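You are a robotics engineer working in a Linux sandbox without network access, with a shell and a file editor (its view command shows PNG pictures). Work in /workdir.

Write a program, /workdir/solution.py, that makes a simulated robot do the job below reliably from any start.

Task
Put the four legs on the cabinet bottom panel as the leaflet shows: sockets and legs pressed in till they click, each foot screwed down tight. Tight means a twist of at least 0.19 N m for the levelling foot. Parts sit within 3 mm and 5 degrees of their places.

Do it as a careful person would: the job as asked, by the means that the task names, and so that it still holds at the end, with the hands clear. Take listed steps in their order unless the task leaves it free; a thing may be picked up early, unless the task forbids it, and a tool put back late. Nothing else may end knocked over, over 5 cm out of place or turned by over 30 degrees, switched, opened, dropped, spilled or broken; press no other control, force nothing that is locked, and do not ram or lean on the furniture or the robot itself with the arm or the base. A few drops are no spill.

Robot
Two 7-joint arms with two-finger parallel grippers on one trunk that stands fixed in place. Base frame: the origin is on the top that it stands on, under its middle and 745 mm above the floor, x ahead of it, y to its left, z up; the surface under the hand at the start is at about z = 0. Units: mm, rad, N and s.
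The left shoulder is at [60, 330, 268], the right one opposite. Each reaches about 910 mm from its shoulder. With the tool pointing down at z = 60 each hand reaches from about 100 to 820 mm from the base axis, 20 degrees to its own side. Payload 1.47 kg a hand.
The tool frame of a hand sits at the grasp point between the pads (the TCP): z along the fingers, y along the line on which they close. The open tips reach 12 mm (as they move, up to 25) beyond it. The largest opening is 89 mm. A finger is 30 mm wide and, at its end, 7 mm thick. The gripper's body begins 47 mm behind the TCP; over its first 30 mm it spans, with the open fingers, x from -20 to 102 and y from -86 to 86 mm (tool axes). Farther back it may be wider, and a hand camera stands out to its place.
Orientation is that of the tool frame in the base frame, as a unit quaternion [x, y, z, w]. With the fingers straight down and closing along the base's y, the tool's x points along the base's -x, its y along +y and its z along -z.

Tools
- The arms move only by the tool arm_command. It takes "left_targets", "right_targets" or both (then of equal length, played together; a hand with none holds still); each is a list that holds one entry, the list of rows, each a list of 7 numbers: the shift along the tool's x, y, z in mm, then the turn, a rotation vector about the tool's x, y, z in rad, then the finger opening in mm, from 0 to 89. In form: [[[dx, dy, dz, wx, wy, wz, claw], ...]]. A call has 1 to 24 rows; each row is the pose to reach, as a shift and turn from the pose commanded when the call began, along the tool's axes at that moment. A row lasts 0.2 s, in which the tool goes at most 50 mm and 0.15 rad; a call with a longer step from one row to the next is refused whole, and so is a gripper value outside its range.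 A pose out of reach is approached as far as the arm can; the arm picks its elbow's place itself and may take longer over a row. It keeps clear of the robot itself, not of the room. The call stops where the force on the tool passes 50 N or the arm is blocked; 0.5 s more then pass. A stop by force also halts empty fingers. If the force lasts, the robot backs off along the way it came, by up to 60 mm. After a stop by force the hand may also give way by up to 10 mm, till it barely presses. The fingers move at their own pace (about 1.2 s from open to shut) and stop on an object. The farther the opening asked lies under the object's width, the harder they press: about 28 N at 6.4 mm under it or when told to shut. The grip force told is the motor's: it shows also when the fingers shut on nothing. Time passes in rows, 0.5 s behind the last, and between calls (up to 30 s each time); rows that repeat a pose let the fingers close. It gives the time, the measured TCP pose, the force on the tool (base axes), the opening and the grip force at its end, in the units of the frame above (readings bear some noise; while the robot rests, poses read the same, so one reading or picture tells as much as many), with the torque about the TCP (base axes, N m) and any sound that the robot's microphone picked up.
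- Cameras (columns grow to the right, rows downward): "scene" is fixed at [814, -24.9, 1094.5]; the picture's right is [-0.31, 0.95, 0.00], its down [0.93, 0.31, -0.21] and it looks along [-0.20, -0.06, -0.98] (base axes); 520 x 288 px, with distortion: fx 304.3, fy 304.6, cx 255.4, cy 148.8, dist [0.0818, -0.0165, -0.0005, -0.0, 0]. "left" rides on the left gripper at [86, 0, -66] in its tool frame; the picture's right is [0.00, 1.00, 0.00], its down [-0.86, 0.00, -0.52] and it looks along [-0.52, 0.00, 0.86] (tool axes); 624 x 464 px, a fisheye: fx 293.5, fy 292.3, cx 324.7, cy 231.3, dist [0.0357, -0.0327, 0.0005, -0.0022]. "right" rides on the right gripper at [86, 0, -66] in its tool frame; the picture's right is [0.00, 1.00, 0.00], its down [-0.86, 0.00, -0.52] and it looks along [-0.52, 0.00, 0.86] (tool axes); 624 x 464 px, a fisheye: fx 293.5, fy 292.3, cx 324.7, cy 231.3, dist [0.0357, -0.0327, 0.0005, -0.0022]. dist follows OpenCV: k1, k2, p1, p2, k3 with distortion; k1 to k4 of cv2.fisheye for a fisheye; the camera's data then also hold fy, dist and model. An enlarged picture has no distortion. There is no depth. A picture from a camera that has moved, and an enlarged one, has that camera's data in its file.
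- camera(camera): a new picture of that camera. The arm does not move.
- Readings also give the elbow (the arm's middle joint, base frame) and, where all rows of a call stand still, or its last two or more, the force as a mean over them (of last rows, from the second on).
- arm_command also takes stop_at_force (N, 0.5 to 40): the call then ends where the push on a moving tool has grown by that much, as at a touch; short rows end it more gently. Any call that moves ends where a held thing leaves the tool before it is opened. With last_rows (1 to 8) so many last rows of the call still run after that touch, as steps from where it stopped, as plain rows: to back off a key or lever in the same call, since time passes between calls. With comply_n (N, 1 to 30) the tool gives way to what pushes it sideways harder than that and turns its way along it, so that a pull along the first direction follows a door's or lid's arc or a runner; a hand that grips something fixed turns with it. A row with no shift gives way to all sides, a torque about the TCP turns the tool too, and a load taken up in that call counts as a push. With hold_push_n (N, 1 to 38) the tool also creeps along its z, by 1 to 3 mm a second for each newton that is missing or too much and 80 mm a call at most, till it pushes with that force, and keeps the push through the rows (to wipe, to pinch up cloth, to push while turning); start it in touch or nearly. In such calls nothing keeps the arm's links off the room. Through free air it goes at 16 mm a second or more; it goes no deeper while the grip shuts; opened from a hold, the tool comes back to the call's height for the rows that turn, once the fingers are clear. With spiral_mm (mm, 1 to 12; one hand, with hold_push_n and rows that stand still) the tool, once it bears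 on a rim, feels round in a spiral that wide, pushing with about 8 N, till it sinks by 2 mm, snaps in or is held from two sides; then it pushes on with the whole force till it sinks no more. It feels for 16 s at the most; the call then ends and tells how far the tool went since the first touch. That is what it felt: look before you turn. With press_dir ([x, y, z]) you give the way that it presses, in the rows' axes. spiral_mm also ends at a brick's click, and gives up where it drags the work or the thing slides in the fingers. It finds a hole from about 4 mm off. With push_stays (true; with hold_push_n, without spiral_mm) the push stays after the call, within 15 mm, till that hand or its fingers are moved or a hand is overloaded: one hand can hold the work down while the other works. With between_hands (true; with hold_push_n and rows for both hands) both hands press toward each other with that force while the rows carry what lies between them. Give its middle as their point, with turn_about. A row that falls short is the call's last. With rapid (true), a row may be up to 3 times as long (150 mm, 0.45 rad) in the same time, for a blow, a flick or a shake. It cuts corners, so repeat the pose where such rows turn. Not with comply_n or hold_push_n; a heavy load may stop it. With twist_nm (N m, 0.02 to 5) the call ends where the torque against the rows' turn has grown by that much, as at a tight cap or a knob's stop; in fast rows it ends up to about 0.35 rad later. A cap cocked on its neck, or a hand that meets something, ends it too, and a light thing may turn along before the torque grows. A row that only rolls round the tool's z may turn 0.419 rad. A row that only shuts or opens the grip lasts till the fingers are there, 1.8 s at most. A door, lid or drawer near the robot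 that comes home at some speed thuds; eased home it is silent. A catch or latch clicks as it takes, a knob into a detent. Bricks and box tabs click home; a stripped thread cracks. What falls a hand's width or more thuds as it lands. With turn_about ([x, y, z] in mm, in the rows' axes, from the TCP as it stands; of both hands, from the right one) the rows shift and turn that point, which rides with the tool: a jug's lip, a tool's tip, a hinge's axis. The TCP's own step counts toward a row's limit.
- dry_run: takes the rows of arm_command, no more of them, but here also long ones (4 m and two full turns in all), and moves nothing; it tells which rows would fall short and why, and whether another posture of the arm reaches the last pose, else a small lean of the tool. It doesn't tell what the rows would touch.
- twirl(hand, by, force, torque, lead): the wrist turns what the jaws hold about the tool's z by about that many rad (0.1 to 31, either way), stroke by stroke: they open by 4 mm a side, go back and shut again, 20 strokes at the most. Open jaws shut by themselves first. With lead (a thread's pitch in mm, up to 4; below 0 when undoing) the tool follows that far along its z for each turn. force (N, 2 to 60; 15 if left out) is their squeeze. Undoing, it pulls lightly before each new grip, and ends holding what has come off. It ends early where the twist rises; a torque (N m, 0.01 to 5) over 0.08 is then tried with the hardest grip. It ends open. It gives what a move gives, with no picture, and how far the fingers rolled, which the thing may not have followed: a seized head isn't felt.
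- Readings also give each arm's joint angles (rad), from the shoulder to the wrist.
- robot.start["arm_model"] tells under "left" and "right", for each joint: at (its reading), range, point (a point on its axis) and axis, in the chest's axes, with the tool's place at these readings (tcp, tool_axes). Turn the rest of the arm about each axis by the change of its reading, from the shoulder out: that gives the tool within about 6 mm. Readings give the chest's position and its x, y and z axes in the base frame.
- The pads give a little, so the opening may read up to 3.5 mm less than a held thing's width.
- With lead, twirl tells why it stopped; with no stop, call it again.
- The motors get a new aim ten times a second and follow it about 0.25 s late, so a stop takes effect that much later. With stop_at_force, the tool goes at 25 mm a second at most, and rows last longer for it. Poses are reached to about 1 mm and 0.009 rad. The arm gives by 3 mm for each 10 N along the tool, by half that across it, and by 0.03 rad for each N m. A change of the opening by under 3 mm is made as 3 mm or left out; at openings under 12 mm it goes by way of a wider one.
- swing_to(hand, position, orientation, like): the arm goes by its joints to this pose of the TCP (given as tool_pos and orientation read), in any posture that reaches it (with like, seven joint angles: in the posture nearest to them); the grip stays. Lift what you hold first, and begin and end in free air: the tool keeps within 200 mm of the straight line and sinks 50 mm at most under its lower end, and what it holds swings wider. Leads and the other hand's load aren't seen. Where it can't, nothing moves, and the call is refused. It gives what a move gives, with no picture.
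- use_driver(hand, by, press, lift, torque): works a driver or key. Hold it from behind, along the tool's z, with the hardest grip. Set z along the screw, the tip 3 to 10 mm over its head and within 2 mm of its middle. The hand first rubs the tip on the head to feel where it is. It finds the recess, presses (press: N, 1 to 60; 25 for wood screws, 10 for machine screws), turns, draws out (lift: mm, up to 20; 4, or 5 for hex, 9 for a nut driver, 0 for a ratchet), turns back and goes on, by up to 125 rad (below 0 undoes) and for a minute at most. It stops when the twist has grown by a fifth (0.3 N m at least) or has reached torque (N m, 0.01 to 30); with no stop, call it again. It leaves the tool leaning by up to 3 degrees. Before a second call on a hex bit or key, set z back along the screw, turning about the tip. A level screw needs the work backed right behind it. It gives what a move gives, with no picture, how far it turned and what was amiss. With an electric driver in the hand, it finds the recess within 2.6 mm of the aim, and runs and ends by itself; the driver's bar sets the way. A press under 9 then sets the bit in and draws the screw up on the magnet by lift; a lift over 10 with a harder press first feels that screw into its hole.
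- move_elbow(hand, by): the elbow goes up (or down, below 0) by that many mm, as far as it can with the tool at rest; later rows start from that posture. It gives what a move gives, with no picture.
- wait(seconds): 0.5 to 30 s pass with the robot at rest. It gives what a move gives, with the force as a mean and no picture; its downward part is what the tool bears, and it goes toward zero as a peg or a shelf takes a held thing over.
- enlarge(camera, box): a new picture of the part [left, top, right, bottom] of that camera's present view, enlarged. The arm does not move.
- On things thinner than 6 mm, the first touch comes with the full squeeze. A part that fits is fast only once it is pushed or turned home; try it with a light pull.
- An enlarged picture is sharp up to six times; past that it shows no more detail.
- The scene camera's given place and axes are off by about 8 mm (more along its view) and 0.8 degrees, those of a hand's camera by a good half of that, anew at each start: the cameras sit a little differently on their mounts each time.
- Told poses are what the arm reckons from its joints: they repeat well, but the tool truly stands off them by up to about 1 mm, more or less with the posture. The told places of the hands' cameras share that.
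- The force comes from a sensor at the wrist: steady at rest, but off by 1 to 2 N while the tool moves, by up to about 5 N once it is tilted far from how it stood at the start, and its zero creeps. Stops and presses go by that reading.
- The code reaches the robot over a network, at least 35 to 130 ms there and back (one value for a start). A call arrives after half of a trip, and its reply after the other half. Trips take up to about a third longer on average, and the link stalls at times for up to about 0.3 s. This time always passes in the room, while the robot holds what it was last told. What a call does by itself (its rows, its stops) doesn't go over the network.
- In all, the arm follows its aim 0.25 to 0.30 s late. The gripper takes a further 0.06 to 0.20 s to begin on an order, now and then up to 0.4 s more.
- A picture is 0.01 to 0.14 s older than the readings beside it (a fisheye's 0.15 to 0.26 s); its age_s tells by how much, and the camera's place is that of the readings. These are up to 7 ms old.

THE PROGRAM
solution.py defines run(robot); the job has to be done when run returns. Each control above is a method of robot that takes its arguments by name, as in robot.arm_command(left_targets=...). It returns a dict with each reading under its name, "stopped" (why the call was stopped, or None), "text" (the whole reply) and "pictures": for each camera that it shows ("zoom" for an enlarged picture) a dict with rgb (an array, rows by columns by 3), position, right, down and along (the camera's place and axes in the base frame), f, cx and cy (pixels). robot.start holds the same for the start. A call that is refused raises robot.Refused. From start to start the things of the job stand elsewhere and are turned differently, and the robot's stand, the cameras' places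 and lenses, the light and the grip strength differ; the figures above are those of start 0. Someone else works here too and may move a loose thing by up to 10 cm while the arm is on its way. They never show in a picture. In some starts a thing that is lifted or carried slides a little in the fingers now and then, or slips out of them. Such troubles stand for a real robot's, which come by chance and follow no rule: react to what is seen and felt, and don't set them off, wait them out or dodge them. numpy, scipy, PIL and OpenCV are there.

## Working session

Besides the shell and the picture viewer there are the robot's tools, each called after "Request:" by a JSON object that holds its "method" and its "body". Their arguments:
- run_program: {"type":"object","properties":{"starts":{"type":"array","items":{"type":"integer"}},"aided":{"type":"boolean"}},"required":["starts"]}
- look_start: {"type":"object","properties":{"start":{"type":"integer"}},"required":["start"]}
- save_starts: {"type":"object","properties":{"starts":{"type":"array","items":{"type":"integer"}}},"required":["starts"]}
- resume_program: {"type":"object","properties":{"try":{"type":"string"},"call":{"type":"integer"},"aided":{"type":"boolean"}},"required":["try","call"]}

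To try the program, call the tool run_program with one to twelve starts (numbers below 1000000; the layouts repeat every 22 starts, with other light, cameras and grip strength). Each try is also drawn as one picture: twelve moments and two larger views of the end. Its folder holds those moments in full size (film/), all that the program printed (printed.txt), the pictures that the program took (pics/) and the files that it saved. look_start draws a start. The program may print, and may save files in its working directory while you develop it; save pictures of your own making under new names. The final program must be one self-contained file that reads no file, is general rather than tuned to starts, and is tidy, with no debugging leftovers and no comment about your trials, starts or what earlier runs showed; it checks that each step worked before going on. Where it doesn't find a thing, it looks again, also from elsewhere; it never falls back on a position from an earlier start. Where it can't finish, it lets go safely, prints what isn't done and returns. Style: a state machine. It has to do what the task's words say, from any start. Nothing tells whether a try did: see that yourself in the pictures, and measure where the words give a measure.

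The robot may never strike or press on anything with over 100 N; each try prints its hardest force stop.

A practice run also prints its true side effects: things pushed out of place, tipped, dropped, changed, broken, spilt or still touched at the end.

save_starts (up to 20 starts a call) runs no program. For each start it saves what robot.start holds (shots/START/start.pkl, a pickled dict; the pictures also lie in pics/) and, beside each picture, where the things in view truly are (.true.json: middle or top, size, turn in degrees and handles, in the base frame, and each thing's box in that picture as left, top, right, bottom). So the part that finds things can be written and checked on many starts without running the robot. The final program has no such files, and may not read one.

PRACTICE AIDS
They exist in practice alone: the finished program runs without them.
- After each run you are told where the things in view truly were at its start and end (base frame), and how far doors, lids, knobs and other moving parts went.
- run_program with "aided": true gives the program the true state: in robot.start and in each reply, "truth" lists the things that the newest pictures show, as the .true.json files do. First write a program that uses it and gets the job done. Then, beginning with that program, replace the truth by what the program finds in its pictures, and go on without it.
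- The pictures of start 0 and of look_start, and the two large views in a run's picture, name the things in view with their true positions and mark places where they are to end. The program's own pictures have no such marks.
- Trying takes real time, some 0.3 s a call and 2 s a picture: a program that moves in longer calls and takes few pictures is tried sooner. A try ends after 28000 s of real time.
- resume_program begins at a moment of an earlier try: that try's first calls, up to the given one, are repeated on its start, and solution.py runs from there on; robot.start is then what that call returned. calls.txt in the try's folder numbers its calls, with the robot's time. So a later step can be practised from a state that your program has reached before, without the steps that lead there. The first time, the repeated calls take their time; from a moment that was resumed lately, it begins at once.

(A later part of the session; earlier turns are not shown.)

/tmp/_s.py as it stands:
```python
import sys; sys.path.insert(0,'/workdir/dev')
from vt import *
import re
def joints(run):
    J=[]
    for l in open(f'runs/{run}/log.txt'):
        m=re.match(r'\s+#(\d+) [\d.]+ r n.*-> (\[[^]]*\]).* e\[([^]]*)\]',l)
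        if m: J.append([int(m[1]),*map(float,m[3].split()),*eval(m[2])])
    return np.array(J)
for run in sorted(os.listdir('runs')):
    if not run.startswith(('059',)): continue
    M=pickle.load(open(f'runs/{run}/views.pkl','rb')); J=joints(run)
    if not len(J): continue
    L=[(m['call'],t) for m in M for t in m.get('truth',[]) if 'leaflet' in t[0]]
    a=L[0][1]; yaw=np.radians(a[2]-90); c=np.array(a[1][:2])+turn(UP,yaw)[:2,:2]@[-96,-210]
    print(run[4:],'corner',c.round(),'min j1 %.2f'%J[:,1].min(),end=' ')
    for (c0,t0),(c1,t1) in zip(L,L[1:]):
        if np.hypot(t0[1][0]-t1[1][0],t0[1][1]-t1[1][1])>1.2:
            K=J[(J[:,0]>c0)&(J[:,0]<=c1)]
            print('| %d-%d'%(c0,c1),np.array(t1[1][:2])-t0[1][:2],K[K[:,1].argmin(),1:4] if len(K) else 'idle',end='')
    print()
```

```bash
cd /workdir; ls; wc -l src/*; cat dev/build.sh; cat /tmp/s10.py
```

```text
dev
pics
runs
shots
solution.py
src
start0
   56 src/10_head.py
  115 src/20_shapes.py
  324 src/30_vision.py
  206 src/40_arm.py
  159 src/45_parts.py
  508 src/50_job.py
 1368 total
#!/bin/bash
cd /workdir
if [ "$1" = final ]; then cat src/*.py > solution.py; else cat src/*.py dev/dbg.py $1 > solution.py; fi
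python3 -c "import ast;ast.parse(open('solution.py').read())" && python3 -m pyflakes solution.py 2>/dev/null | head
import re
def joints(run):
    J=[]
    for l in open(f'runs/{run}/log.txt'):
        m=re.match(r'\s+#(\d+) [\d.]+ r n.*-> (\[[^]]*\]).* e\[([^]]*)\]',l)
        if m: J.append([int(m[1]),*map(float,m[3].split()),*eval(m[2])])
    return np.array(J)
for run in sorted(os.listdir('runs')):
    if not run.startswith(('059',)): continue
    M=pickle.load(open(f'runs/{run}/views.pkl','rb')); J=joints(run)
    if not len(J): continue
    L=[(m['call'],t) for m in M for t in m.get('truth',[]) if 'leaflet' in t[0]]
    a=L[0][1]; yaw=np.radians(a[2]-90); c=np.array(a[1][:2])+turn(UP,yaw)[:2,:2]@[-96,-210]
    print(run[4:],'corner',c.round(),'min j1 %.2f'%J[:,1].min(),end=' ')
    for (c0,t0),(c1,t1) in zip(L,L[1:]):
        if np.hypot(t0[1][0]-t1[1][0],t0[1][1]-t1[1][1])>1.2:
            K=J[(J[:,0]>c0)&(J[:,0]<=c1)]
            print('| %d-%d'%(c0,c1),np.array(t1[1][:2])-t0[1][:2],K[K[:,1].argmin(),1:4] if len(K) else 'idle',end='')
    print()
```

```bash
cd /workdir; cat src/10_head.py src/40_arm.py
```

```text
"""Fits four sockets, four legs and four levelling feet to a cabinet's bottom panel.

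Lengths are in mm, angles in rad and forces in N. A pose of a thing is the array
[x, y, z, yaw, pitch, roll] of the middle of its top face in the base frame.
"""
import re
from collections import Counter
from dataclasses import dataclass
from enum import Enum, auto
from itertools import product

import cv2
import numpy as np
from scipy import ndimage
from scipy.optimize import least_squares
from scipy.spatial.transform import Rotation

X, Y, Z, YAW, PITCH, ROLL = range(6)
ASIDE, UP = np.array([0.0, 1.0, 0.0]), np.array([0.0, 0.0, 1.0])
TOOL_DOWN = np.diag([-1.0, 1.0, -1.0])


def turn(axis, angle):
    return Rotation.from_rotvec(np.asarray(axis, float) * angle).as_matrix()


def wrap(angle, period=2 * np.pi):
    return (angle + period / 2) % period - period / 2


def pose_at(x, y, z, yaw=0.0):
    return np.array([x, y, z, yaw, 0.0, 0.0])


def axes_of(pose):
    return Rotation.from_euler("ZYX", pose[3:]).as_matrix()


def pose_of(top, axes):
    return np.r_[top, Rotation.from_matrix(axes).as_euler("ZYX")]


def tilt_of(direction):
    return float(np.arccos(np.clip(direction[Z], -1.0, 1.0)))


def spot_on(pose, x, y, z):
    """The upright pose at (x, y) in the axes of a board and at height z."""
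    spot = pose[:3] + axes_of(pose) @ [x, y, 0.0]
    return pose_at(spot[X], spot[Y], z, pose[YAW])


def apart(a, b):
    return float(np.hypot(a[X] - b[X], a[Y] - b[Y]))


# ---------------------------------------------------------------- moving

MOST_ROWS = 22
FINGER_REACH = 24.0   # of half open fingers beyond the TCP
PALM, WRIST = 47.0, 247.0   # behind the TCP
HOVER_Z = 255.0       # at which the hand can turn any way with a part in it
REACH = 620.0         # of the wrist from the shoulder, with the elbow still well over the leaflet
SHOULDER_X, SHOULDER_Y = 60.0, 330.0
UPPER_ARM_ROLL = -1.2   # of the third joint, at which the shoulder's housing points away from the leaflet


class Setback(Exception):
    """A step didn't go as it should."""


def facing(yaw=0.0):
    """The tool's axes with the fingers down and the camera on the side away from the robot."""
    return turn(UP, np.pi + yaw) @ TOOL_DOWN


def yaw_of(axes):
    return float(np.arctan2(axes[X, Y], -axes[Y, Y]))


class Arm:
    """One arm with its gripper and camera. It keeps its own idea of where the boards lie."""

    def __init__(self, robot, name):
        self.robot, self.name = robot, name
        self.side = 1 if name == "left" else -1
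        self.shoulder = np.array([SHOULDER_X, self.side * SHOULDER_Y])
        self.mount = np.zeros(6)
        self.panel = self.holder = None
        self.jaw_middle = 0.0   # along the tool's y, as the camera sees it
        self.claw = 89.0
        self.last_sound = None
        self.pressed = False
        self.note(robot.start)

    def note(self, reply):
        self.position = np.array(reply[f"{self.name}_tool_pos"], float)
        self.axes = Rotation.from_quat(reply[f"{self.name}_orientation"]).as_matrix()
        self.force = np.array(reply[f"{self.name}_force"], float)
        self.twist = reply[f"{self.name}_wrist_torque"][Z]
        self.gap = reply[f"{self.name}_finger_gap"]
        self.joints = np.array(reply[f"{self.name}_joint angles"], float)
        self.wrist = -self.side * self.joints[6]
        for sound in re.findall("snap|pop", str(reply.get("heard"))):
            self.last_sound = sound

    @property
    def holding(self):
        return self.claw == 0 and self.gap > 20

    @property
    def clicked(self):
        return self.last_sound == "snap"

    @property
    def popped(self):
        return self.last_sound == "pop"

    def look(self):
        return View(self.robot.camera(camera=self.name)["pictures"][self.name], self.mount, self.gap)

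    def play(self, steps, **options):
        """Runs rows of shifts and turns, and tells whether a touch that was asked for ended them."""
        rows = [[*map(float, step), float(self.claw)] for step in steps]
        try:
            reply = self.robot.arm_command(**{f"{self.name}_targets": [rows]}, **options)
        except self.robot.Refused as refusal:
            raise Setback(refusal) from refusal
        self.note(reply)
        stopped = reply["stopped"]
        if stopped and not re.search("as was asked|it sank", stopped):
            raise Setback(stopped)
        return bool(stopped)

    def stand(self, rows=2, **options):
        return self.play(np.zeros((rows, 6)), **options)

    def set_claw(self, opening):
        self.claw = opening
        self.stand()

    def push(self, force, rows=7, **options):
        self.pressed = not self.stand(rows, hold_push_n=force, **options)

    def turn_to(self, axes):
        return Rotation.from_matrix(self.axes.T @ axes).as_rotvec()

    def move(self, position, axes=None, step=40.0, rest=1, **options):
        shift = self.axes.T @ (position - self.position)
        twist = np.zeros(3) if axes is None else self.turn_to(axes)
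        twist[np.abs(twist) < 0.0055] = 0.0
        count = int(np.clip(np.ceil(max(np.linalg.norm(shift) / step, np.linalg.norm(twist) / 0.12)), 1, MOST_ROWS))
        shares = np.minimum(np.arange(1, count + rest + 1) / count, 1.0)
        return self.play(np.outer(shares, np.r_[shift, twist]), **options)

    def nudge(self, shift):
        """Makes a small shift along the tool's axes by a detour, as the arm ignores steps under 1 mm."""
        aim = np.r_[shift, 0.0, 0.0, 0.0]
        detour = aim + [0.0, -np.copysign(3.0, shift[Y]), 0.0, 0.0, 0.0, 0.0]
        self.play([detour, detour, aim, aim])

    def go(self, position, axes=None, within=3.0, step=40.0):
        """Moves in a straight line and corrects till the tool is there."""
        position = np.array(position[:3], float)
        axes = self.axes if axes is None else axes
        for _ in range(5):
            miss = np.abs(position - self.position)
            turned = np.abs(self.turn_to(axes)).max() < 0.006 + 0.005 * within
            if turned and miss[:2].max() <= within and miss[Z] <= within + 0.5:
                return
            if turned and miss.max() < 1.5:
                self.nudge(self.axes.T @ (position - self.position))
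            else:
                self.move(position, axes, step)
        if np.linalg.norm(position - self.position) > within + 2:
            raise Setback(f"the {self.name} hand doesn't reach {position.round()}")

    def at_height(self, z):
        return np.array([self.position[X], self.position[Y], z])

    def rise(self, z, step=40.0):
        """Goes straight up. A hard push leaves the commanded pose deep down, so one long row follows it."""
        if self.pressed:
            self.pressed = False
            self.move(self.position + 45 * UP, step=48, rest=0)
        if self.position[Z] < z - 3:
            self.move(self.at_height(z), step=step, rest=0)

    def turn_shoulder_back(self):
        """Keeps the right shoulder's housing off the leaflet: left to itself, the arm turns it that way."""
        if self.name == "left" or self.holding or self.joints[2] < UPPER_ARM_ROLL / 2:
            return
        self.rise(HOVER_Z)
        like = self.joints + (self.joints[2] - UPPER_ARM_ROLL) * np.array([1, 0, -1, 0, 0, 0, 0])
        try:
            self.note(self.robot.swing_to(hand=self.name, position=self.position.tolist(), like=like.tolist(),
                                          orientation=Rotation.from_matrix(self.axes).as_quat().tolist()))
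        except self.robot.Refused as refusal:
            print(f"The right shoulder stays as it is: {refusal}")

    def travel(self, spot, z, axes, over):
        """Goes to height z above a spot, and crosses over at no less than the height over."""
        if apart(self.position, spot) > 15:
            self.rise(over)
            self.turn_shoulder_back()
            self.go([spot[X], spot[Y], max(z, over)], axes, within=12.0)
        self.go([spot[X], spot[Y], z], axes)

    def lower(self, z, force, step=4.0):
        """Goes straight down to z, and tells whether it touched something on the way."""
        return self.move(self.at_height(z), step=step, rest=0, stop_at_force=force)

    def roll(self, angle, step=0.4, **options):
        count = int(np.ceil(abs(angle) / step))
        self.play(np.outer(np.arange(1, count + 1) / count, [0, 0, 0, 0, 0, angle]), **options)

    def wind(self, wrist):
        """Rolls the tool about its own axis till the wrist joint stands at this angle."""
        if abs(wrist - self.wrist) > 0.05:
            self.roll(wrist - self.wrist)

    def wrist_for(self, yaw):
        """The angle of the wrist joint, within its limits, that gives the upright tool this yaw."""
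        wanted = self.axes.T @ facing(yaw)[:, X]
        return wrap(self.wrist + np.arctan2(wanted[Y], wanted[X]))

    def face(self, yaw=0.0):
        self.wind(self.wrist_for(yaw))

    def straighten(self):
        """Goes up out of the way, and sets the tool upright and facing ahead."""
        self.rise(HOVER_Z, step=25)
        self.go(self.position, facing(yaw_of(self.axes)), within=12.0)
        self.face()

    def within_reach(self, spot):
        """The place nearest to a spot over which the hand can stand high."""
        return self.shoulder + (spot[:2] - self.shoulder) * min(1.0, REACH / apart(spot, self.shoulder))

    def can_reach(self, position, axes):
        """Whether the arm can turn the upright tool to these axes, and then bring it to the position."""
        wrist = position - WRIST * axes[:, Z]
        if apart(wrist, self.shoulder) + max(0.0, 290 - wrist[Z]) / 2 > REACH + 10:
            return False
        roll, twist = self.wrist_for(yaw_of(axes)) - self.wrist, self.turn_to(axes)
        shifts = np.outer([0, 0, 0, 1], self.axes.T @ (position - self.position))
        rows = np.c_[shifts, [UP * roll / 2, UP * roll, twist, twist], np.full(4, self.claw)]
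        return "every row is in reach" in self.robot.dry_run(**{f"{self.name}_targets": [rows.tolist()]})["text"]

    def first_way(self, spot, ways):
        """Goes high over a spot, and tells the first of the ways (position, axes) that it can reach, or None."""
        self.straighten()
        self.go([*self.within_reach(spot), HOVER_Z], within=12.0)
        return next((way for way in ways if self.can_reach(*way)), None)

    def lean_in(self, position, axes):
        """Turns the tool high over a position, and comes straight down to it."""
        self.face(yaw_of(axes))
        self.go([*position[:2], HOVER_Z], axes, within=8.0)
        self.go(position, axes, within=1.0, step=25)
```

```bash
cd /workdir; sed -n 1,420p src/50_job.py
```

```text
# ---------------------------------------------------------------- the job

OPEN = 76.0
LOOKOUT_Z, CLEAR_Z = 300.0, 200.0
HOLDER_Y = 350.0                   # from the panel's middle
BOTH_REACH = 110.0                 # in y, either way
THREAD, THREAD_PITCH = 9.0, 3.0
TIGHT = 0.25                       # N m
SWEEP = 2.35                       # of the wrist joint either way
MOST_VISITS = 12                   # to one state for one part


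@dataclass(eq=False)
class Task:
    kind: Kind
    arm: Arm
    end: int   # of the panel: 1 is the far one, -1 the near one
    placed: bool = False   # it has entered its seat
    fast: bool = False     # it clicked, or it is tight
    done: bool = False
    last_seen: np.ndarray = None
    knob_down: float = None   # the height of the TCP with the finger tips on a foot that is screwed home

    def __str__(self):
        return f"the {'far' if self.end > 0 else 'near'} {self.arm.name} {self.kind.name}"

    def spot(self, z):
        return spot_on(self.arm.panel, self.end * CORNER_X, self.arm.side * CORNER_Y, z)

    def slot(self):
        return spot_on(self.arm.holder, self.kind.slot_x, -self.end * self.arm.side * SLOT_Y, self.kind.stored_top)

    def whereabouts(self):
        return self.spot(self.kind.fitted_top) if self.done else self.slot()


class State(Enum):
    CALIBRATE = auto()
    PLAN = auto()
    FIND = auto()
    GRIP = auto()
    AIM = auto()
    ALIGN = auto()
    PRESS_SOCKET = auto()
    PRESS_LEG = auto()
    SET_FOOT = auto()
    SCREW = auto()
    TIGHTEN = auto()
    VERIFY = auto()
    RECOVER = auto()
    SEARCH = auto()
    INSPECT = auto()
    PICK_UP = auto()
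    SET_DOWN = auto()
    GIVE_UP = auto()
    PARK = auto()
    END = auto()


FITTING = {SOCKETS: State.PRESS_SOCKET, LEGS: State.PRESS_LEG, FEET: State.SET_FOOT}
AFTER_SETBACK = {State.CALIBRATE: State.CALIBRATE, State.GIVE_UP: State.PARK, State.PARK: State.END}


class Job:
    """The state machine. Each state is the method of that name, and returns the next state."""

    def __init__(self, robot):
        self.arms = [Arm(robot, name) for name in ("left", "right")]
        self.tasks = [Task(kind, arm, end) for kind in (SOCKETS, LEGS, FEET) for arm in self.arms for end in (1, -1)]
        self.task = self.tasks[0]
        self.arm = self.task.arm   # the one at work
        self.part = self.seat = self.hold = None
        self.strips, self.leads = [], []   # where to look for a lost part

    @property
    def kind(self):
        return self.task.kind

    def run(self):
        state, visits = State.CALIBRATE, Counter()
        while state is not State.END:
            visits[self.task, state] += 1
            if visits[self.task, state] > MOST_VISITS:
                state = State.GIVE_UP
            try:
                state = getattr(self, state.name.lower())()
            except Setback as setback:
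                print(f"At {self.task}: {setback}")
                state = AFTER_SETBACK.get(state, State.RECOVER)

    # -------- finding the boards

    def seek(self, arm, shape, half, top, ys):
        for y in ys:
            arm.travel(arm.within_reach(np.array([485.0, y])), LOOKOUT_Z, facing(), LOOKOUT_Z)
            for match in find_boards(arm.look(), shape, half, top):
                if match.share > 0.68 and abs(match.pose[Y] - y) < 200:
                    return match.pose
        raise Setback("a board isn't to be seen")

    def seek_panel(self, arm):
        y = -75.0 if arm.panel is None else arm.panel[Y]
        arm.panel = self.seek(arm, PANEL, PANEL_HALF, PANEL_TOP, y + arm.side * np.array([60.0, 150.0, -40.0]))

    def seek_holder(self, arm):
        ys = arm.panel[Y] + arm.side * (HOLDER_Y + np.array([0.0, -80.0, 40.0]))
        arm.holder = self.seek(arm, HOLDER, HOLDER_HALF, HOLDER_TOP, ys)

    def stand_by(self, arm):
        y = -75.0 if arm.panel is None else arm.panel[Y]
        arm.travel([485.0, y + arm.side * HOLDER_Y], LOOKOUT_Z, facing(), LOOKOUT_Z)

    def hand_over(self, arm):
        if arm is not self.arm:
            self.stand_by(self.arm)
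            self.arm = arm

    def calibrate(self):
        for arm in self.arms:
            arm.face()
            self.stand_by(arm)
        for arm in (arm for arm in self.arms if arm.holder is None):
            self.seek_panel(arm)
            views = []
            for z in (200.0, 130.0):
                arm.travel(spot_on(arm.panel, 0.0, arm.side * (300 - z), z), z, facing(), CLEAR_Z)
                views.append(arm.look())
            arm.travel(spot_on(arm.panel, 0.0, arm.side * CORNER_Y, 0.0), 260.0, facing(), 260.0)
            for wrist in SWEEP * np.array([-1, -1 / 3, 1 / 3, 1]):
                arm.wind(wrist)
                arm.stand()
                views.append(arm.look())
            arm.face()
            result = calibrate(views, arm.panel)
            if result is None:
                raise Setback("the pictures of the panel don't agree")
            arm.mount, arm.panel = result
            self.seek_holder(arm)
        return State.PLAN

    def plan(self):
        waiting = [task for task in self.tasks if not task.done]
        if not waiting:
            return State.PARK
        self.task = waiting[0]
        self.seat, self.task.last_seen = self.task.spot(self.kind.seat_top), self.task.slot()
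        return State.FIND

    # -------- fetching a part

    def look_down_on(self, guess, span=7, **options):
        self.hand_over(self.task.arm)
        self.arm.travel(guess, guess[Z] + 75, facing(guess[YAW]), CLEAR_Z)
        return locate(self.arm.look(), self.kind.shape, guess, span, **{"free": self.kind.free, **options})

    def find(self):
        self.task.arm.claw = OPEN
        match = self.look_down_on(self.task.slot())
        if match.share < 0.55:
            self.seek_holder(self.arm)
            match = self.look_down_on(self.task.slot())
        if match.share < 0.55:
            return self.begin_search()
        self.part = match.pose
        return State.GRIP

    def grip(self):
        arm, kind, part = self.arm, self.kind, self.part
        arm.claw = OPEN
        arm.go(part[:3] + (FINGER_REACH + 10) * UP, facing(part[YAW]), within=1.0)
        if arm.lower(part[Z] + kind.grip_rise, 6):
            raise Setback("the fingers met something")
        arm.go(part[:3] + kind.grip_rise * UP, within=0.7)
        match = locate(arm.look(), kind.shape, part, 5, (*kind.free, Z))
        if match.share < 0.45 or apart(match.pose, part) > 4:
            raise Setback("it has gone")
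        arm.set_claw(0.0)
        if abs(arm.gap - kind.width) > 3:
            raise Setback("the grip failed")
        self.hold = Hold.of(arm, part, match.pose)
        if self.task.placed:
            return FITTING[kind]
        arm.rise(arm.position[Z] + 30, step=10)
        return State.AIM

    def aim(self):
        arm, kind = self.arm, self.kind
        guess = self.task.spot(kind.seat_top)
        arm.travel(guess, kind.aim_z, facing(guess[YAW]), max(kind.aim_z, 170.0))
        view = arm.look()
        self.hold.follow(arm, view, kind)
        if self.hold.askew:
            return State.SET_DOWN
        match = locate(view, kind.seat, guess, 7, kind.free)
        if match.share < (0.7 if kind is SOCKETS else 0.45):
            self.seek_panel(arm)
            return State.AIM
        self.seat = match.pose
        arm.panel[:2] += (match.pose - guess)[:2]
        return State.ALIGN

    def align(self):
        arm, kind = self.arm, self.kind
        arm.go(*self.hold.tool_for(self.seat + np.r_[(kind.length + 7) * UP, 0, 0, 0]), within=0.5)
        view = arm.look()
        if kind is not SOCKETS and not self.over_socket(view):
            return State.AIM
        slid = self.hold.follow(arm, view, kind)
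        return State.SET_DOWN if self.hold.askew else State.ALIGN if slid else FITTING[kind]

    def over_socket(self, view):
        """Whether the socket under a held leg or foot still stands where it stood."""
        socket = pose_at(*self.seat[:2], SOCKETS.fitted_top, self.arm.panel[YAW])
        match = locate(view, FLANGE_FRONT, socket, 3)
        return match.share > 0.8 and apart(match.pose, socket) < 4

    # -------- fitting it

    def over_home(self):
        """How far the held part's top stands above where it is to end."""
        return self.hold.pose(self.arm)[Z] - self.kind.fitted_top

    def let_go(self):
        self.arm.set_claw(self.kind.width + 20)
        self.hold = None

    def enter(self, rim):
        """Lowers the held part into its seat, and feels round for it if it stays on the rim."""
        arm = self.arm
        arm.last_sound = None
        if self.task.placed:
            return
        if not arm.lower(arm.position[Z] - self.over_home() - 2, 4, step=2):
            raise Setback("nothing takes it")
        if self.over_home() > rim:
            arm.push(8, rows=5, comply_n=1.5)
        if self.over_home() > rim:
            arm.push(22, spiral_mm=3)
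        if self.over_home() > rim and not arm.clicked:
            raise Setback("it doesn't go in")
        self.task.placed = True

    def press_socket(self):
        self.enter(rim=9.0)
        for force in (16, 28, 37):
            if not self.arm.clicked:
                self.arm.push(force, comply_n=1.5)
        self.task.fast = self.arm.clicked
        self.let_go()
        return State.VERIFY

    def press_leg(self):
        self.enter(rim=10.0)
        if not self.arm.clicked:
            self.arm.push(23, rows=10)
        if not self.arm.clicked:
            self.arm.push(32, comply_n=1.5)
        self.task.fast = self.arm.clicked
        self.let_go()
        return State.VERIFY

    def set_foot(self):
        """Lets the foot go with its stud in the leg, short of the thread, where the grip could lever the leg out."""
        arm = self.arm
        for _ in range(3):
            arm.lower(arm.position[Z] - self.over_home() + THREAD + 4, 2.5, step=1.5)
            if self.over_home() < THREAD + 10.5:
                break
        else:
            raise Setback("its stud doesn't go in")
        view = arm.look()
        if not self.over_socket(view):
            raise Setback("nothing takes it")
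        arm.jaw_middle = view.in_tool(fit([view], FOOT, self.hold.pose(arm), (X, Y, Z)).pose[:3])[Y]
        self.part = self.seat[:2] - self.hold.offset[Y] * arm.axes[:2, Y]
        self.let_go()
        return State.SCREW

    def touch_knob(self, highest, lowest):
        """Sets the finger tips on the knob from above, and tells the force that was read in free air."""
        arm = self.arm
        arm.go([*self.part[:2], highest + 4.5], within=0.8)
        in_air = arm.force[Z]
        if not arm.lower(lowest - 3, 1.5, step=1):
            raise Setback("the knob isn't there")
        return in_air

    def screw(self):
        """Runs the foot down with the finger tips on its top: a grip from the sides could lever the leg out."""
        arm, task = self.arm, self.task
        task.placed = True
        lowest = task.knob_down or self.kind.fitted_top + THREAD + FINGER_REACH
        highest = lowest + 10
        arm.rise(highest + 6)
        arm.claw = 38.0
        for _ in range(14):
            arm.turn_shoulder_back()
            arm.wind(-SWEEP)
            in_air = self.touch_knob(highest, lowest)
            task.knob_down = task.knob_down or min(arm.position[Z], lowest + 2) - THREAD
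            needed = (arm.position[Z] - task.knob_down) / THREAD_PITCH * 2 * np.pi / 0.75 + 0.3
            arm.roll(np.clip(needed, 0.8, 2 * SWEEP), hold_push_n=max(2.6 + in_air, 1.0))
            highest = lowest = arm.position[Z]
            arm.rise(highest + 7, step=4)
            if needed < 2 * SWEEP:
                return State.TIGHTEN
        raise Setback("it doesn't go down")

    def straddle_knob(self):
        """Brings the open fingers down beside the knob, both equally far from it."""
        arm = self.arm
        knob = pose_at(*self.seat[:2], self.kind.fitted_top)
        arm.claw = 68.0
        arm.face(self.seat[YAW])
        arm.go([*self.part[:2], knob[Z] + FINGER_REACH + 6], facing(self.seat[YAW]), within=1.0)
        if arm.lower(knob[Z] - 1, 3):
            raise Setback("the fingers met something")
        arm.stand()
        for _ in range(10):
            view = arm.look()
            match = locate(view, FOOT, knob, 3, (X, Y, Z))
            if match.share < 0.5:
                raise Setback("the knob isn't there")
            miss = arm.axes.T @ (match.pose[:3] - arm.position)
            miss[Y:] = view.in_tool(match.pose[:3])[Y] - arm.jaw_middle, 0.0
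            if abs(miss[Y]) < 0.2 and abs(miss[X]) < 1.5:
                return
            arm.nudge(miss * [0.6, 0.8, 0.0])

    def tighten(self):
        arm = self.arm
        self.straddle_knob()
        slack, unseated = arm.twist, arm.popped
        for opening in (60.0, 57.0, 0.0):
            arm.set_claw(opening)
        if unseated:
            arm.push(23, comply_n=1.5)
        for _ in range(16):
            if arm.popped or arm.twist - slack > TIGHT:
                break
            arm.roll(0.05)
        self.task.fast = arm.twist - slack > TIGHT
        slipped = arm.popped
        self.let_go()
        arm.rise(self.kind.fitted_top + FINGER_REACH + 8, step=25)
        if slipped or arm.popped:
            return State.TIGHTEN
        return State.VERIFY if self.task.fast else State.SCREW

    def verify(self):
        arm, kind, task = self.arm, self.kind, self.task
        arm.rise(kind.fitted_top + 60, step=25)
        arm.face(self.seat[YAW])
        home = pose_at(*self.seat[:2], kind.fitted_top, self.seat[YAW])
        options = {"free": (*kind.free, Z), "rises": (0.0, 4.0, 8.0)}
        match = self.look_down_on(home, 4, **options)
        if match.share < 0.5:
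            self.seek_panel(arm)
            self.seat, home = task.spot(kind.seat_top), task.spot(kind.fitted_top)
            match = self.look_down_on(home, **options)
        if match.share < 0.5 and task.fast:
            raise Setback("it isn't to be seen in its place")
        if match.share < 0.5:
            task.placed, task.last_seen = False, home
            return self.begin_search()
        if task.fast and not arm.popped and np.linalg.norm(match.pose[:3] - home[:3]) < 6:
            task.done = True
            return State.PLAN
        self.part = match.pose
        return State.SCREW if kind is FEET else State.GRIP

    # -------- when things go wrong

    def recover(self):
        arm, task = self.arm, self.task
        arm.stand()
        if self.hold and arm.holding and not task.placed:
            arm.rise(self.kind.aim_z, step=20)
            return State.SET_DOWN if self.hold.askew else State.AIM
        if self.hold:
            self.hold, task.last_seen = None, arm.position
        at_seat = task.placed or arm is task.arm and apart(arm.position, self.seat) < 20
        self.withdraw()
        return State.VERIFY if at_seat else State.FIND

    def withdraw(self):
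        """Opens the fingers just clear of what is between them, and takes the hand up and away."""
        arm = self.arm
        arm.set_claw(min(max(arm.claw, arm.gap + 16), 89.0))
        if tilt_of(-arm.axes[:, Z]) > 0.2:
            arm.move(arm.position - APPROACH * arm.axes[:, Z], step=15)
        arm.straighten()
        arm.set_claw(OPEN)

    def spare_spot(self):
        """The free middle of the panel, or as near to it as both hands get."""
        panel = self.task.arm.panel
        return pose_at(panel[X], np.clip(panel[Y], -BOTH_REACH, BOTH_REACH), PANEL_TOP)

    def known_things(self):
        return ([(PANEL, self.arm.panel)] + [(HOLDER, arm.holder) for arm in self.arms]
                + [(task.kind.loose, task.whereabouts()) for task in self.tasks if task is not self.task])

    def over_boards(self, y):
        """The y nearest to this one at which the hand keeps off what may stand beside the table."""
        return np.clip(y, self.arms[1].holder[Y] - 30, self.arms[0].holder[Y] + 30)

    def begin_search(self, leads=()):
        ys = self.task.last_seen[Y] + self.task.arm.side * np.array([0.0, -180.0, 180.0, -360.0, 360.0, -540.0])
        self.strips, self.leads = [y for y in ys if abs(y - self.over_boards(y)) < 120], list(leads)
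        return self.next_look()

    def next_look(self):
        return State.INSPECT if self.leads else State.SEARCH if self.strips else State.GIVE_UP

    def look_round(self, spot, z, tiles, span, guesses=()):
        """Looks at a spot from three sides with the hand that is nearer, and tells how the lost part might lie."""
        own, shape = self.task.arm, self.kind.loose
        beyond = own.side * (spot[Y] - self.spare_spot()[Y]) < -40
        self.hand_over(next(arm for arm in self.arms if (arm is not own) == beyond))
```

```bash
cd /workdir; sed -n 420,520p src/50_job.py; cat src/45_parts.py; cat dev/lg.sh dev/py.sh dev/short.sh
```

```text
        self.hand_over(next(arm for arm in self.arms if (arm is not own) == beyond))
        arm, views = self.arm, []
        arm.claw = OPEN
        for dx, dy in ((-60, 0), (40, 80), (40, -80)):
            place = np.array([np.clip(spot[X], 470.0, 570.0) + dx, self.over_boards(spot[Y] + dy)])
            arm.travel(arm.within_reach(place), z, facing(), z)
            views.append(arm.look())
            for thing in self.known_things():
                views[-1].blank(*thing)
        spins = 6 if YAW in self.kind.free else 1
        return fit_loose(views, shape, [*guesses, *guess_loose(views, shape, spins, tiles, span)])

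    def search(self):
        """Looks over the next strip of the table for the lost part."""
        y = self.strips.pop(0)
        tiles = [np.array([x, y + dy]) for x in np.linspace(LEAFLET_X + 45, BRINK_X - 45, 4) for dy in (-48.0, 48.0)]
        for match in self.look_round([520.0, y], LOOKOUT_Z, tiles, 50):
            if match.evidence > 30 and len(self.leads) < 2 and all(apart(match.pose, at) > 40 for at in self.leads):
                self.leads.append(match.pose)
        return self.next_look()

    def inspect(self):
        """Looks closely where the lost part may lie."""
        lead = self.leads.pop(0)
        middle = middle_of(self.kind.loose, lead)
        matches = self.look_round(middle, 240.0, [middle], 35, [lead])
        if not matches or matches[0].evidence < 70:
            return self.next_look()
        part = self.part = self.task.last_seen = matches[0].pose
        if tilt_of(axes_of(part)[:, Z]) < 0.12 and apart(part, self.spare_spot()) < 30:
            yaw = wrap(part[YAW], np.pi) if YAW in self.kind.free else 0.0
            match = self.look_down_on(pose_at(*part[:2], PANEL_TOP + self.kind.length, yaw))
            if match.share > 0.55:
                self.part = match.pose
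                return State.GRIP
        return State.PICK_UP

    def pick_up(self):
        """Takes a fallen part as it lies."""
        arm = self.arm
        arm.claw = self.kind.opening
        way = arm.first_way(self.part, ways_to_pick(self.kind, self.part, Terrain(self.known_things())))
        if way is None:
            print(f"At {self.task}: the hand can't get at where it lies")
            return self.next_look()
        position, axes = way
        arm.lean_in(position - APPROACH * axes[:, Z], axes)
        arm.move(position, step=3, stop_at_force=5)
        if np.linalg.norm(arm.position - position) > 8:
            raise Setback("the fingers met something")
        arm.set_claw(0.0)
        if not arm.holding:
            raise Setback("the grip failed")
        self.hold = Hold.of(arm, self.part, self.part, askew=True)
        arm.rise(arm.position[Z] + 30, step=10)
        return State.SET_DOWN

    def set_down(self):
        """Stands the held part on the panel to be gripped anew, or lays it there if it can't be turned so far."""
        arm, spot = self.arm, self.spare_spot()
        ways = ways_to_set_down(self.kind, self.hold, spot, self.task.arm.side, Terrain(self.known_things()))
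        way = arm.first_way(spot, ways)
        if way is None or not arm.holding:
            raise Setback("it can't be set down")
        position, axes = way
        arm.lean_in(position + 16 * UP, axes)
        arm.lower(position[Z] - 8, 3, step=1.2)
        self.task.last_seen, self.hold = self.hold.pose(arm), None
        self.withdraw()
        return self.begin_search([self.task.last_seen])

    # -------- the end

    def give_up(self):
        print("Not done:", ", ".join(str(task) for task in self.tasks if not task.done))
        if self.hold and self.arm.holding and not self.task.placed:
            self.set_down()
        else:
            self.withdraw()
        return State.PARK

    def park(self):
        for arm in self.arms:
            self.stand_by(arm)
        return State.END


def run(robot):
    Job(robot).run()
# ---------------------------------------------------------------- holding

@dataclass(frozen=True, eq=False)
class Kind:
    name: str
    shape: Shape
    length: float
    width: float        # between the fingers
    slot_x: float       # where its two slots lie along a holder
    stored_top: float   # the height of its top in a holder
    fitted_top: float   # and on the panel
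    grip_rise: float    # of the TCP over its top
    seat: Shape         # what takes it
    seat_top: float
    aim_z: float        # of the TCP, so that the camera sees the seat past it
    loose: Shape
    rests: tuple        # the tilts at which it comes to rest
    opening: float      # of the fingers round a fallen one
    grips: tuple        # for a fallen one: the height along it, and the least height that the fingers may reach
    free: tuple = (X, Y)   # what a picture tells of its pose


SOCKETS = Kind("socket", SOCKET, length=39.0, width=42.8, slot_x=95.0, stored_top=50.0, fitted_top=46.0,
               grip_rise=3.0, seat=HOLE_PAIR, seat_top=PANEL_TOP, aim_z=130.0, loose=LOOSE_SOCKET,
               rests=(0.0, 0.45, 1.8), opening=72.0, grips=((-10, -22), (-4, -22), (-25, -np.inf)), free=(X, Y, YAW))
LEGS = Kind("leg", LEG, length=105.0, width=34.7, slot_x=-95.0, stored_top=111.0, fitted_top=131.0,
            grip_rise=-11.0, seat=SOCKET, seat_top=46.0, aim_z=240.0, loose=LOOSE_LEG,
            rests=(0.0, 1.57), opening=55.0, grips=((-40, -81), (-20, -81), (-55, -np.inf)))
FEET = Kind("foot", FOOT, length=42.5, width=55.3, slot_x=0.0, stored_top=48.5, fitted_top=150.25,
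            grip_rise=0.5, seat=LEG, seat_top=131.0, aim_z=215.0, loose=LOOSE_FOOT,
            rests=(0.0, 1.07), opening=71.0, grips=((-7, -np.inf),))


@dataclass
class Hold:
    """Where a part's top lies in the tool's frame, its axes there, and how far off the camera sees it."""
    offset: np.ndarray
    axes: np.ndarray
    bias: np.ndarray
    askew: bool = False   # the part has to be gripped anew before it can be fitted

    @classmethod
    def of(cls, arm, pose, seen, askew=False):
        return cls(arm.axes.T @ (pose[:3] - arm.position), arm.axes.T @ axes_of(pose),
                   arm.axes.T @ (seen[:3] - pose[:3]), askew)

    def pose(self, arm):
        return pose_of(arm.position + arm.axes @ self.offset, arm.axes @ self.axes)

    def follow(self, arm, view, kind):
        """Takes the hold anew from a picture, and tells whether the part has slid in the fingers."""
        if not arm.holding:
            raise Setback("it has slipped out of the fingers")
        before = self.pose(arm) + np.r_[arm.axes @ self.bias, 0, 0, 0]
        match = refit_held(view, kind.shape, before, kind.free)
        if match.share < 0.5:
            return False
        self.offset = arm.axes.T @ (match.pose[:3] - arm.position) - self.bias
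        self.axes = arm.axes.T @ axes_of(match.pose)
        self.askew = tilt_of(-self.axes[:, Z]) > 0.1
        return apart(match.pose, before) > 0.7 or np.abs(match.pose - before)[YAW:].max() > 0.02

    def tool_for(self, pose):
        axes = axes_of(pose) @ self.axes.T
        return pose[:3] - axes @ self.offset, axes


def block(*spans):
    """Points that fill a box."""
    lines = [np.linspace(low, high, int(abs(high - low) / 16) + 2) for low, high in spans]
    return np.stack(np.meshgrid(*lines), -1).reshape(-1, 3)


def hand_points(opening):
    """Points that fill the fingers, the gripper's body, the camera and the wrist, in the tool's frame."""
    half = opening / 2
    finger = np.vstack([block((-15, 15), (half, half + 9), (0, FINGER_REACH)),
                        block((-15, 15), (half, half + 18), (-20, 0)),
                        block((-18, 18), (half, half + 40), (-PALM, -20))])
    return np.vstack([finger, finger * [1, -1, 1], block((-22, 22), (-86, 86), (-77, -PALM)),
                      block((22, 102), (-30, 30), (-120, -PALM)), block((-45, 45), (-45, 45), (-200, -77)),
                      block((-70, 70), (-70, 70), (-300, -200))])


LEAFLET_SLOPE = 2.75   # it leans back toward the robot


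class Terrain:
    """How high the things (shape, pose) stand at each place. The room beyond them is out of bounds."""

    def __init__(self, things):
        ground, ys = table_grid(0.0), [pose[Y] for shape, pose in things if shape is HOLDER]
        self.heights = np.clip((LEAFLET_X - ground[..., X]) * LEAFLET_SLOPE, 0.0, 300.0)
        self.heights[(ground[..., Y] < min(ys) - 150) | (ground[..., Y] > max(ys) + 150)] = 1000.0
        self.heights[ground[..., X] > BRINK_X + 110] = 1000.0
        for shape, pose in things:
            beyond = np.abs((ground - pose[:3]) @ axes_of(pose)) - np.abs(shape.points).max(0)
            self.heights = np.maximum(self.heights, pose[Z] * (beyond[..., :2].max(-1) < 3))

    def clears(self, points):
        cells = (points[:, :2] - [TABLE_X[0], TABLE_Y[0]]) / MAP_STEP
        return (points[:, Z] > ndimage.map_coordinates(self.heights, cells.T, order=0, mode="nearest") + 1).all()


MOST_LEAN = 1.05
APPROACH = 45.0   # along the fingers, to and from a part
YAWS, BENDS = np.radians(np.arange(-180, 180, 15)), np.radians(np.arange(-170, 180, 10))


def best_first(ways):
    return [(position, axes) for _, position, axes in sorted(ways, key=lambda way: way[0])]


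def grips_along(kind, along):
    """Where fingers that point this way can grip a part, in its own frame, and how far short of a full grip."""
    for (height, floor), short in product(kind.grips, (0, 5, 10, 15, 20)):
        tcp = height * UP - short * along
        lowest = tcp[Z] + min(FINGER_REACH * along[Z], -PALM * along[Z]) - 15 * abs(along[X])
        if lowest > floor and ((kind.loose.points - tcp) @ along).min() > 3 - PALM:
            yield tcp, short


def ways_to_pick(kind, pose, terrain):
    """The tool's poses, best first, in which it can take a fallen part and then turn it upright."""
    hand, ways = hand_points(kind.opening), []
    for bend in BENDS:
        bent = facing() @ turn(ASIDE, bend)
        grips = []
        for tcp, short in grips_along(kind, bent[:, Z]):
            stands = abs(bend) < MOST_LEAN and (tcp[Z] + hand @ bent[Z]).min() > 3 - kind.length
            grips.append((bend ** 2 + 0.02 * short + 2 * (not stands), tcp))
        for spin in YAWS:
            spun = axes_of(pose) @ turn(UP, spin)
            axes = spun @ bent
            lean = tilt_of(-axes[:, Z])
            for cost, tcp in sorted(grips, key=lambda grip: grip[0]) if lean < MOST_LEAN else ():
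                position = pose[:3] + spun @ tcp
                if all(terrain.clears(position + (hand - back * UP) @ axes.T) for back in (0, APPROACH)):
                    ways.append((cost + lean ** 2 + 0.03 * abs(yaw_of(axes)), position, axes))
                    break
    return best_first(ways)


def ways_to_set_down(kind, hold, spot, side, terrain):
    """The tool's poses, best first, in which a held part stands at a spot, or else lies with its top to one side."""
    bend = np.arctan2(hold.axes[X, Z], -hold.axes[Z, Z])
    hand, part, ways = hand_points(kind.opening), hold.offset + kind.loose.points @ hold.axes.T, []
    for rest, off, yaw in product(kind.rests, (0.0, 0.06, 0.12, 0.3, 0.5), YAWS):
        lean = bend - np.copysign(rest + off, bend)
        if abs(lean) > MOST_LEAN or (rest == 0 and off > 0.15):
            continue
        axes = facing(yaw) @ turn(ASIDE, lean)
        points, top = part @ axes.T, axes @ hold.axes[:, Z]
        position = np.r_[spot[:2] - points[:, :2].mean(0), PANEL_TOP - points[:, Z].min()]
        if terrain.clears(position + 3 * UP + hand @ axes.T):
            ways.append((5 * (rest + off) - side * top[Y] + 0.01 * abs(yaw), position, axes))
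    return best_first(ways)


#!/bin/bash
# lg.sh run from to
awk -v a=$2 -v b=$3 'match($0,/#[0-9]+ /){n=substr($0,RSTART+1,RLENGTH-2)+0} n>=a&&n<=b' /workdir/runs/$1/log.txt | /workdir/dev/short.sh ${4:-200} | head -90
#!/bin/bash
# py.sh script : runs with vt preloaded
cd /workdir; (echo "import sys; sys.path.insert(0,'/workdir/dev')"; echo "from vt import *"; cat ${1:--}) > /tmp/_s.py; python3 /tmp/_s.py "${@:2}"
#!/bin/bash
sed -E "s/ e\[[^]]*\]//; s/ +/ /g; s/0\. /0 /g; s/stopped in row/STOP/; s/ \((left|right) hand\): the force on the tool changed.*(HEARD.*)/ \2/; s/ \((left|right) hand\): the force on the tool changed.*//; s/'stop_at_force'/saf/; s/'hold_push_n'/push/; s/\('leg socket'[^)]*\), //; s/cabinet //; s/levelling //" | cut -c1-${1:-200}
```

```bash
cd /workdir; sed -i "s/('059',)/('060',)/" /tmp/s10.py; dev/py.sh /tmp/s10.py; ls runs | tail -20; for r in runs/060*; do echo $r; grep -v '^ ' $r/printed.txt | head -10; done
```

```text
start100 corner [ 141. -397.] min j1 0.65 
start102 corner [  72. -238.] min j1 0.36 
start43 corner [  66. -244.] min j1 0.34 
start50 corner [  65. -216.] min j1 0.73 
start52 corner [  96. -260.] min j1 0.24 
start55 corner [  59. -206.] min j1 0.46 
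058_start100
058_start101
058_start102
058_start103
058_start104
058_start105
058_start106
058_start107
058_start60
058_start62
059_start102
059_start43
059_start50
059_start52
060_start100
060_start102
060_start43
060_start50
060_start52
060_start55
runs/060_start100
heard pop tighten the far right foot # 447
calls 583 looks 95
runs/060_start102
heard pop tighten the far right foot # 458
heard pop tighten the far right foot # 485
heard pop tighten the near right foot # 579
heard pop tighten the near right foot # 594
calls 620 looks 101
runs/060_start43
heard pop tighten the near left foot # 389
heard pop tighten the near right foot # 606
calls 629 looks 109
runs/060_start50
heard pop tighten the far left foot # 312
At the near right foot: its stud doesn't go in
At the near right foot: its stud doesn't go in
At the near right foot: its stud doesn't go in
At the near right foot: its stud doesn't go in
heard pop tighten the near right foot # 596
calls 620 looks 106
runs/060_start52
calls 563 looks 92
runs/060_start55
calls 542 looks 91
```

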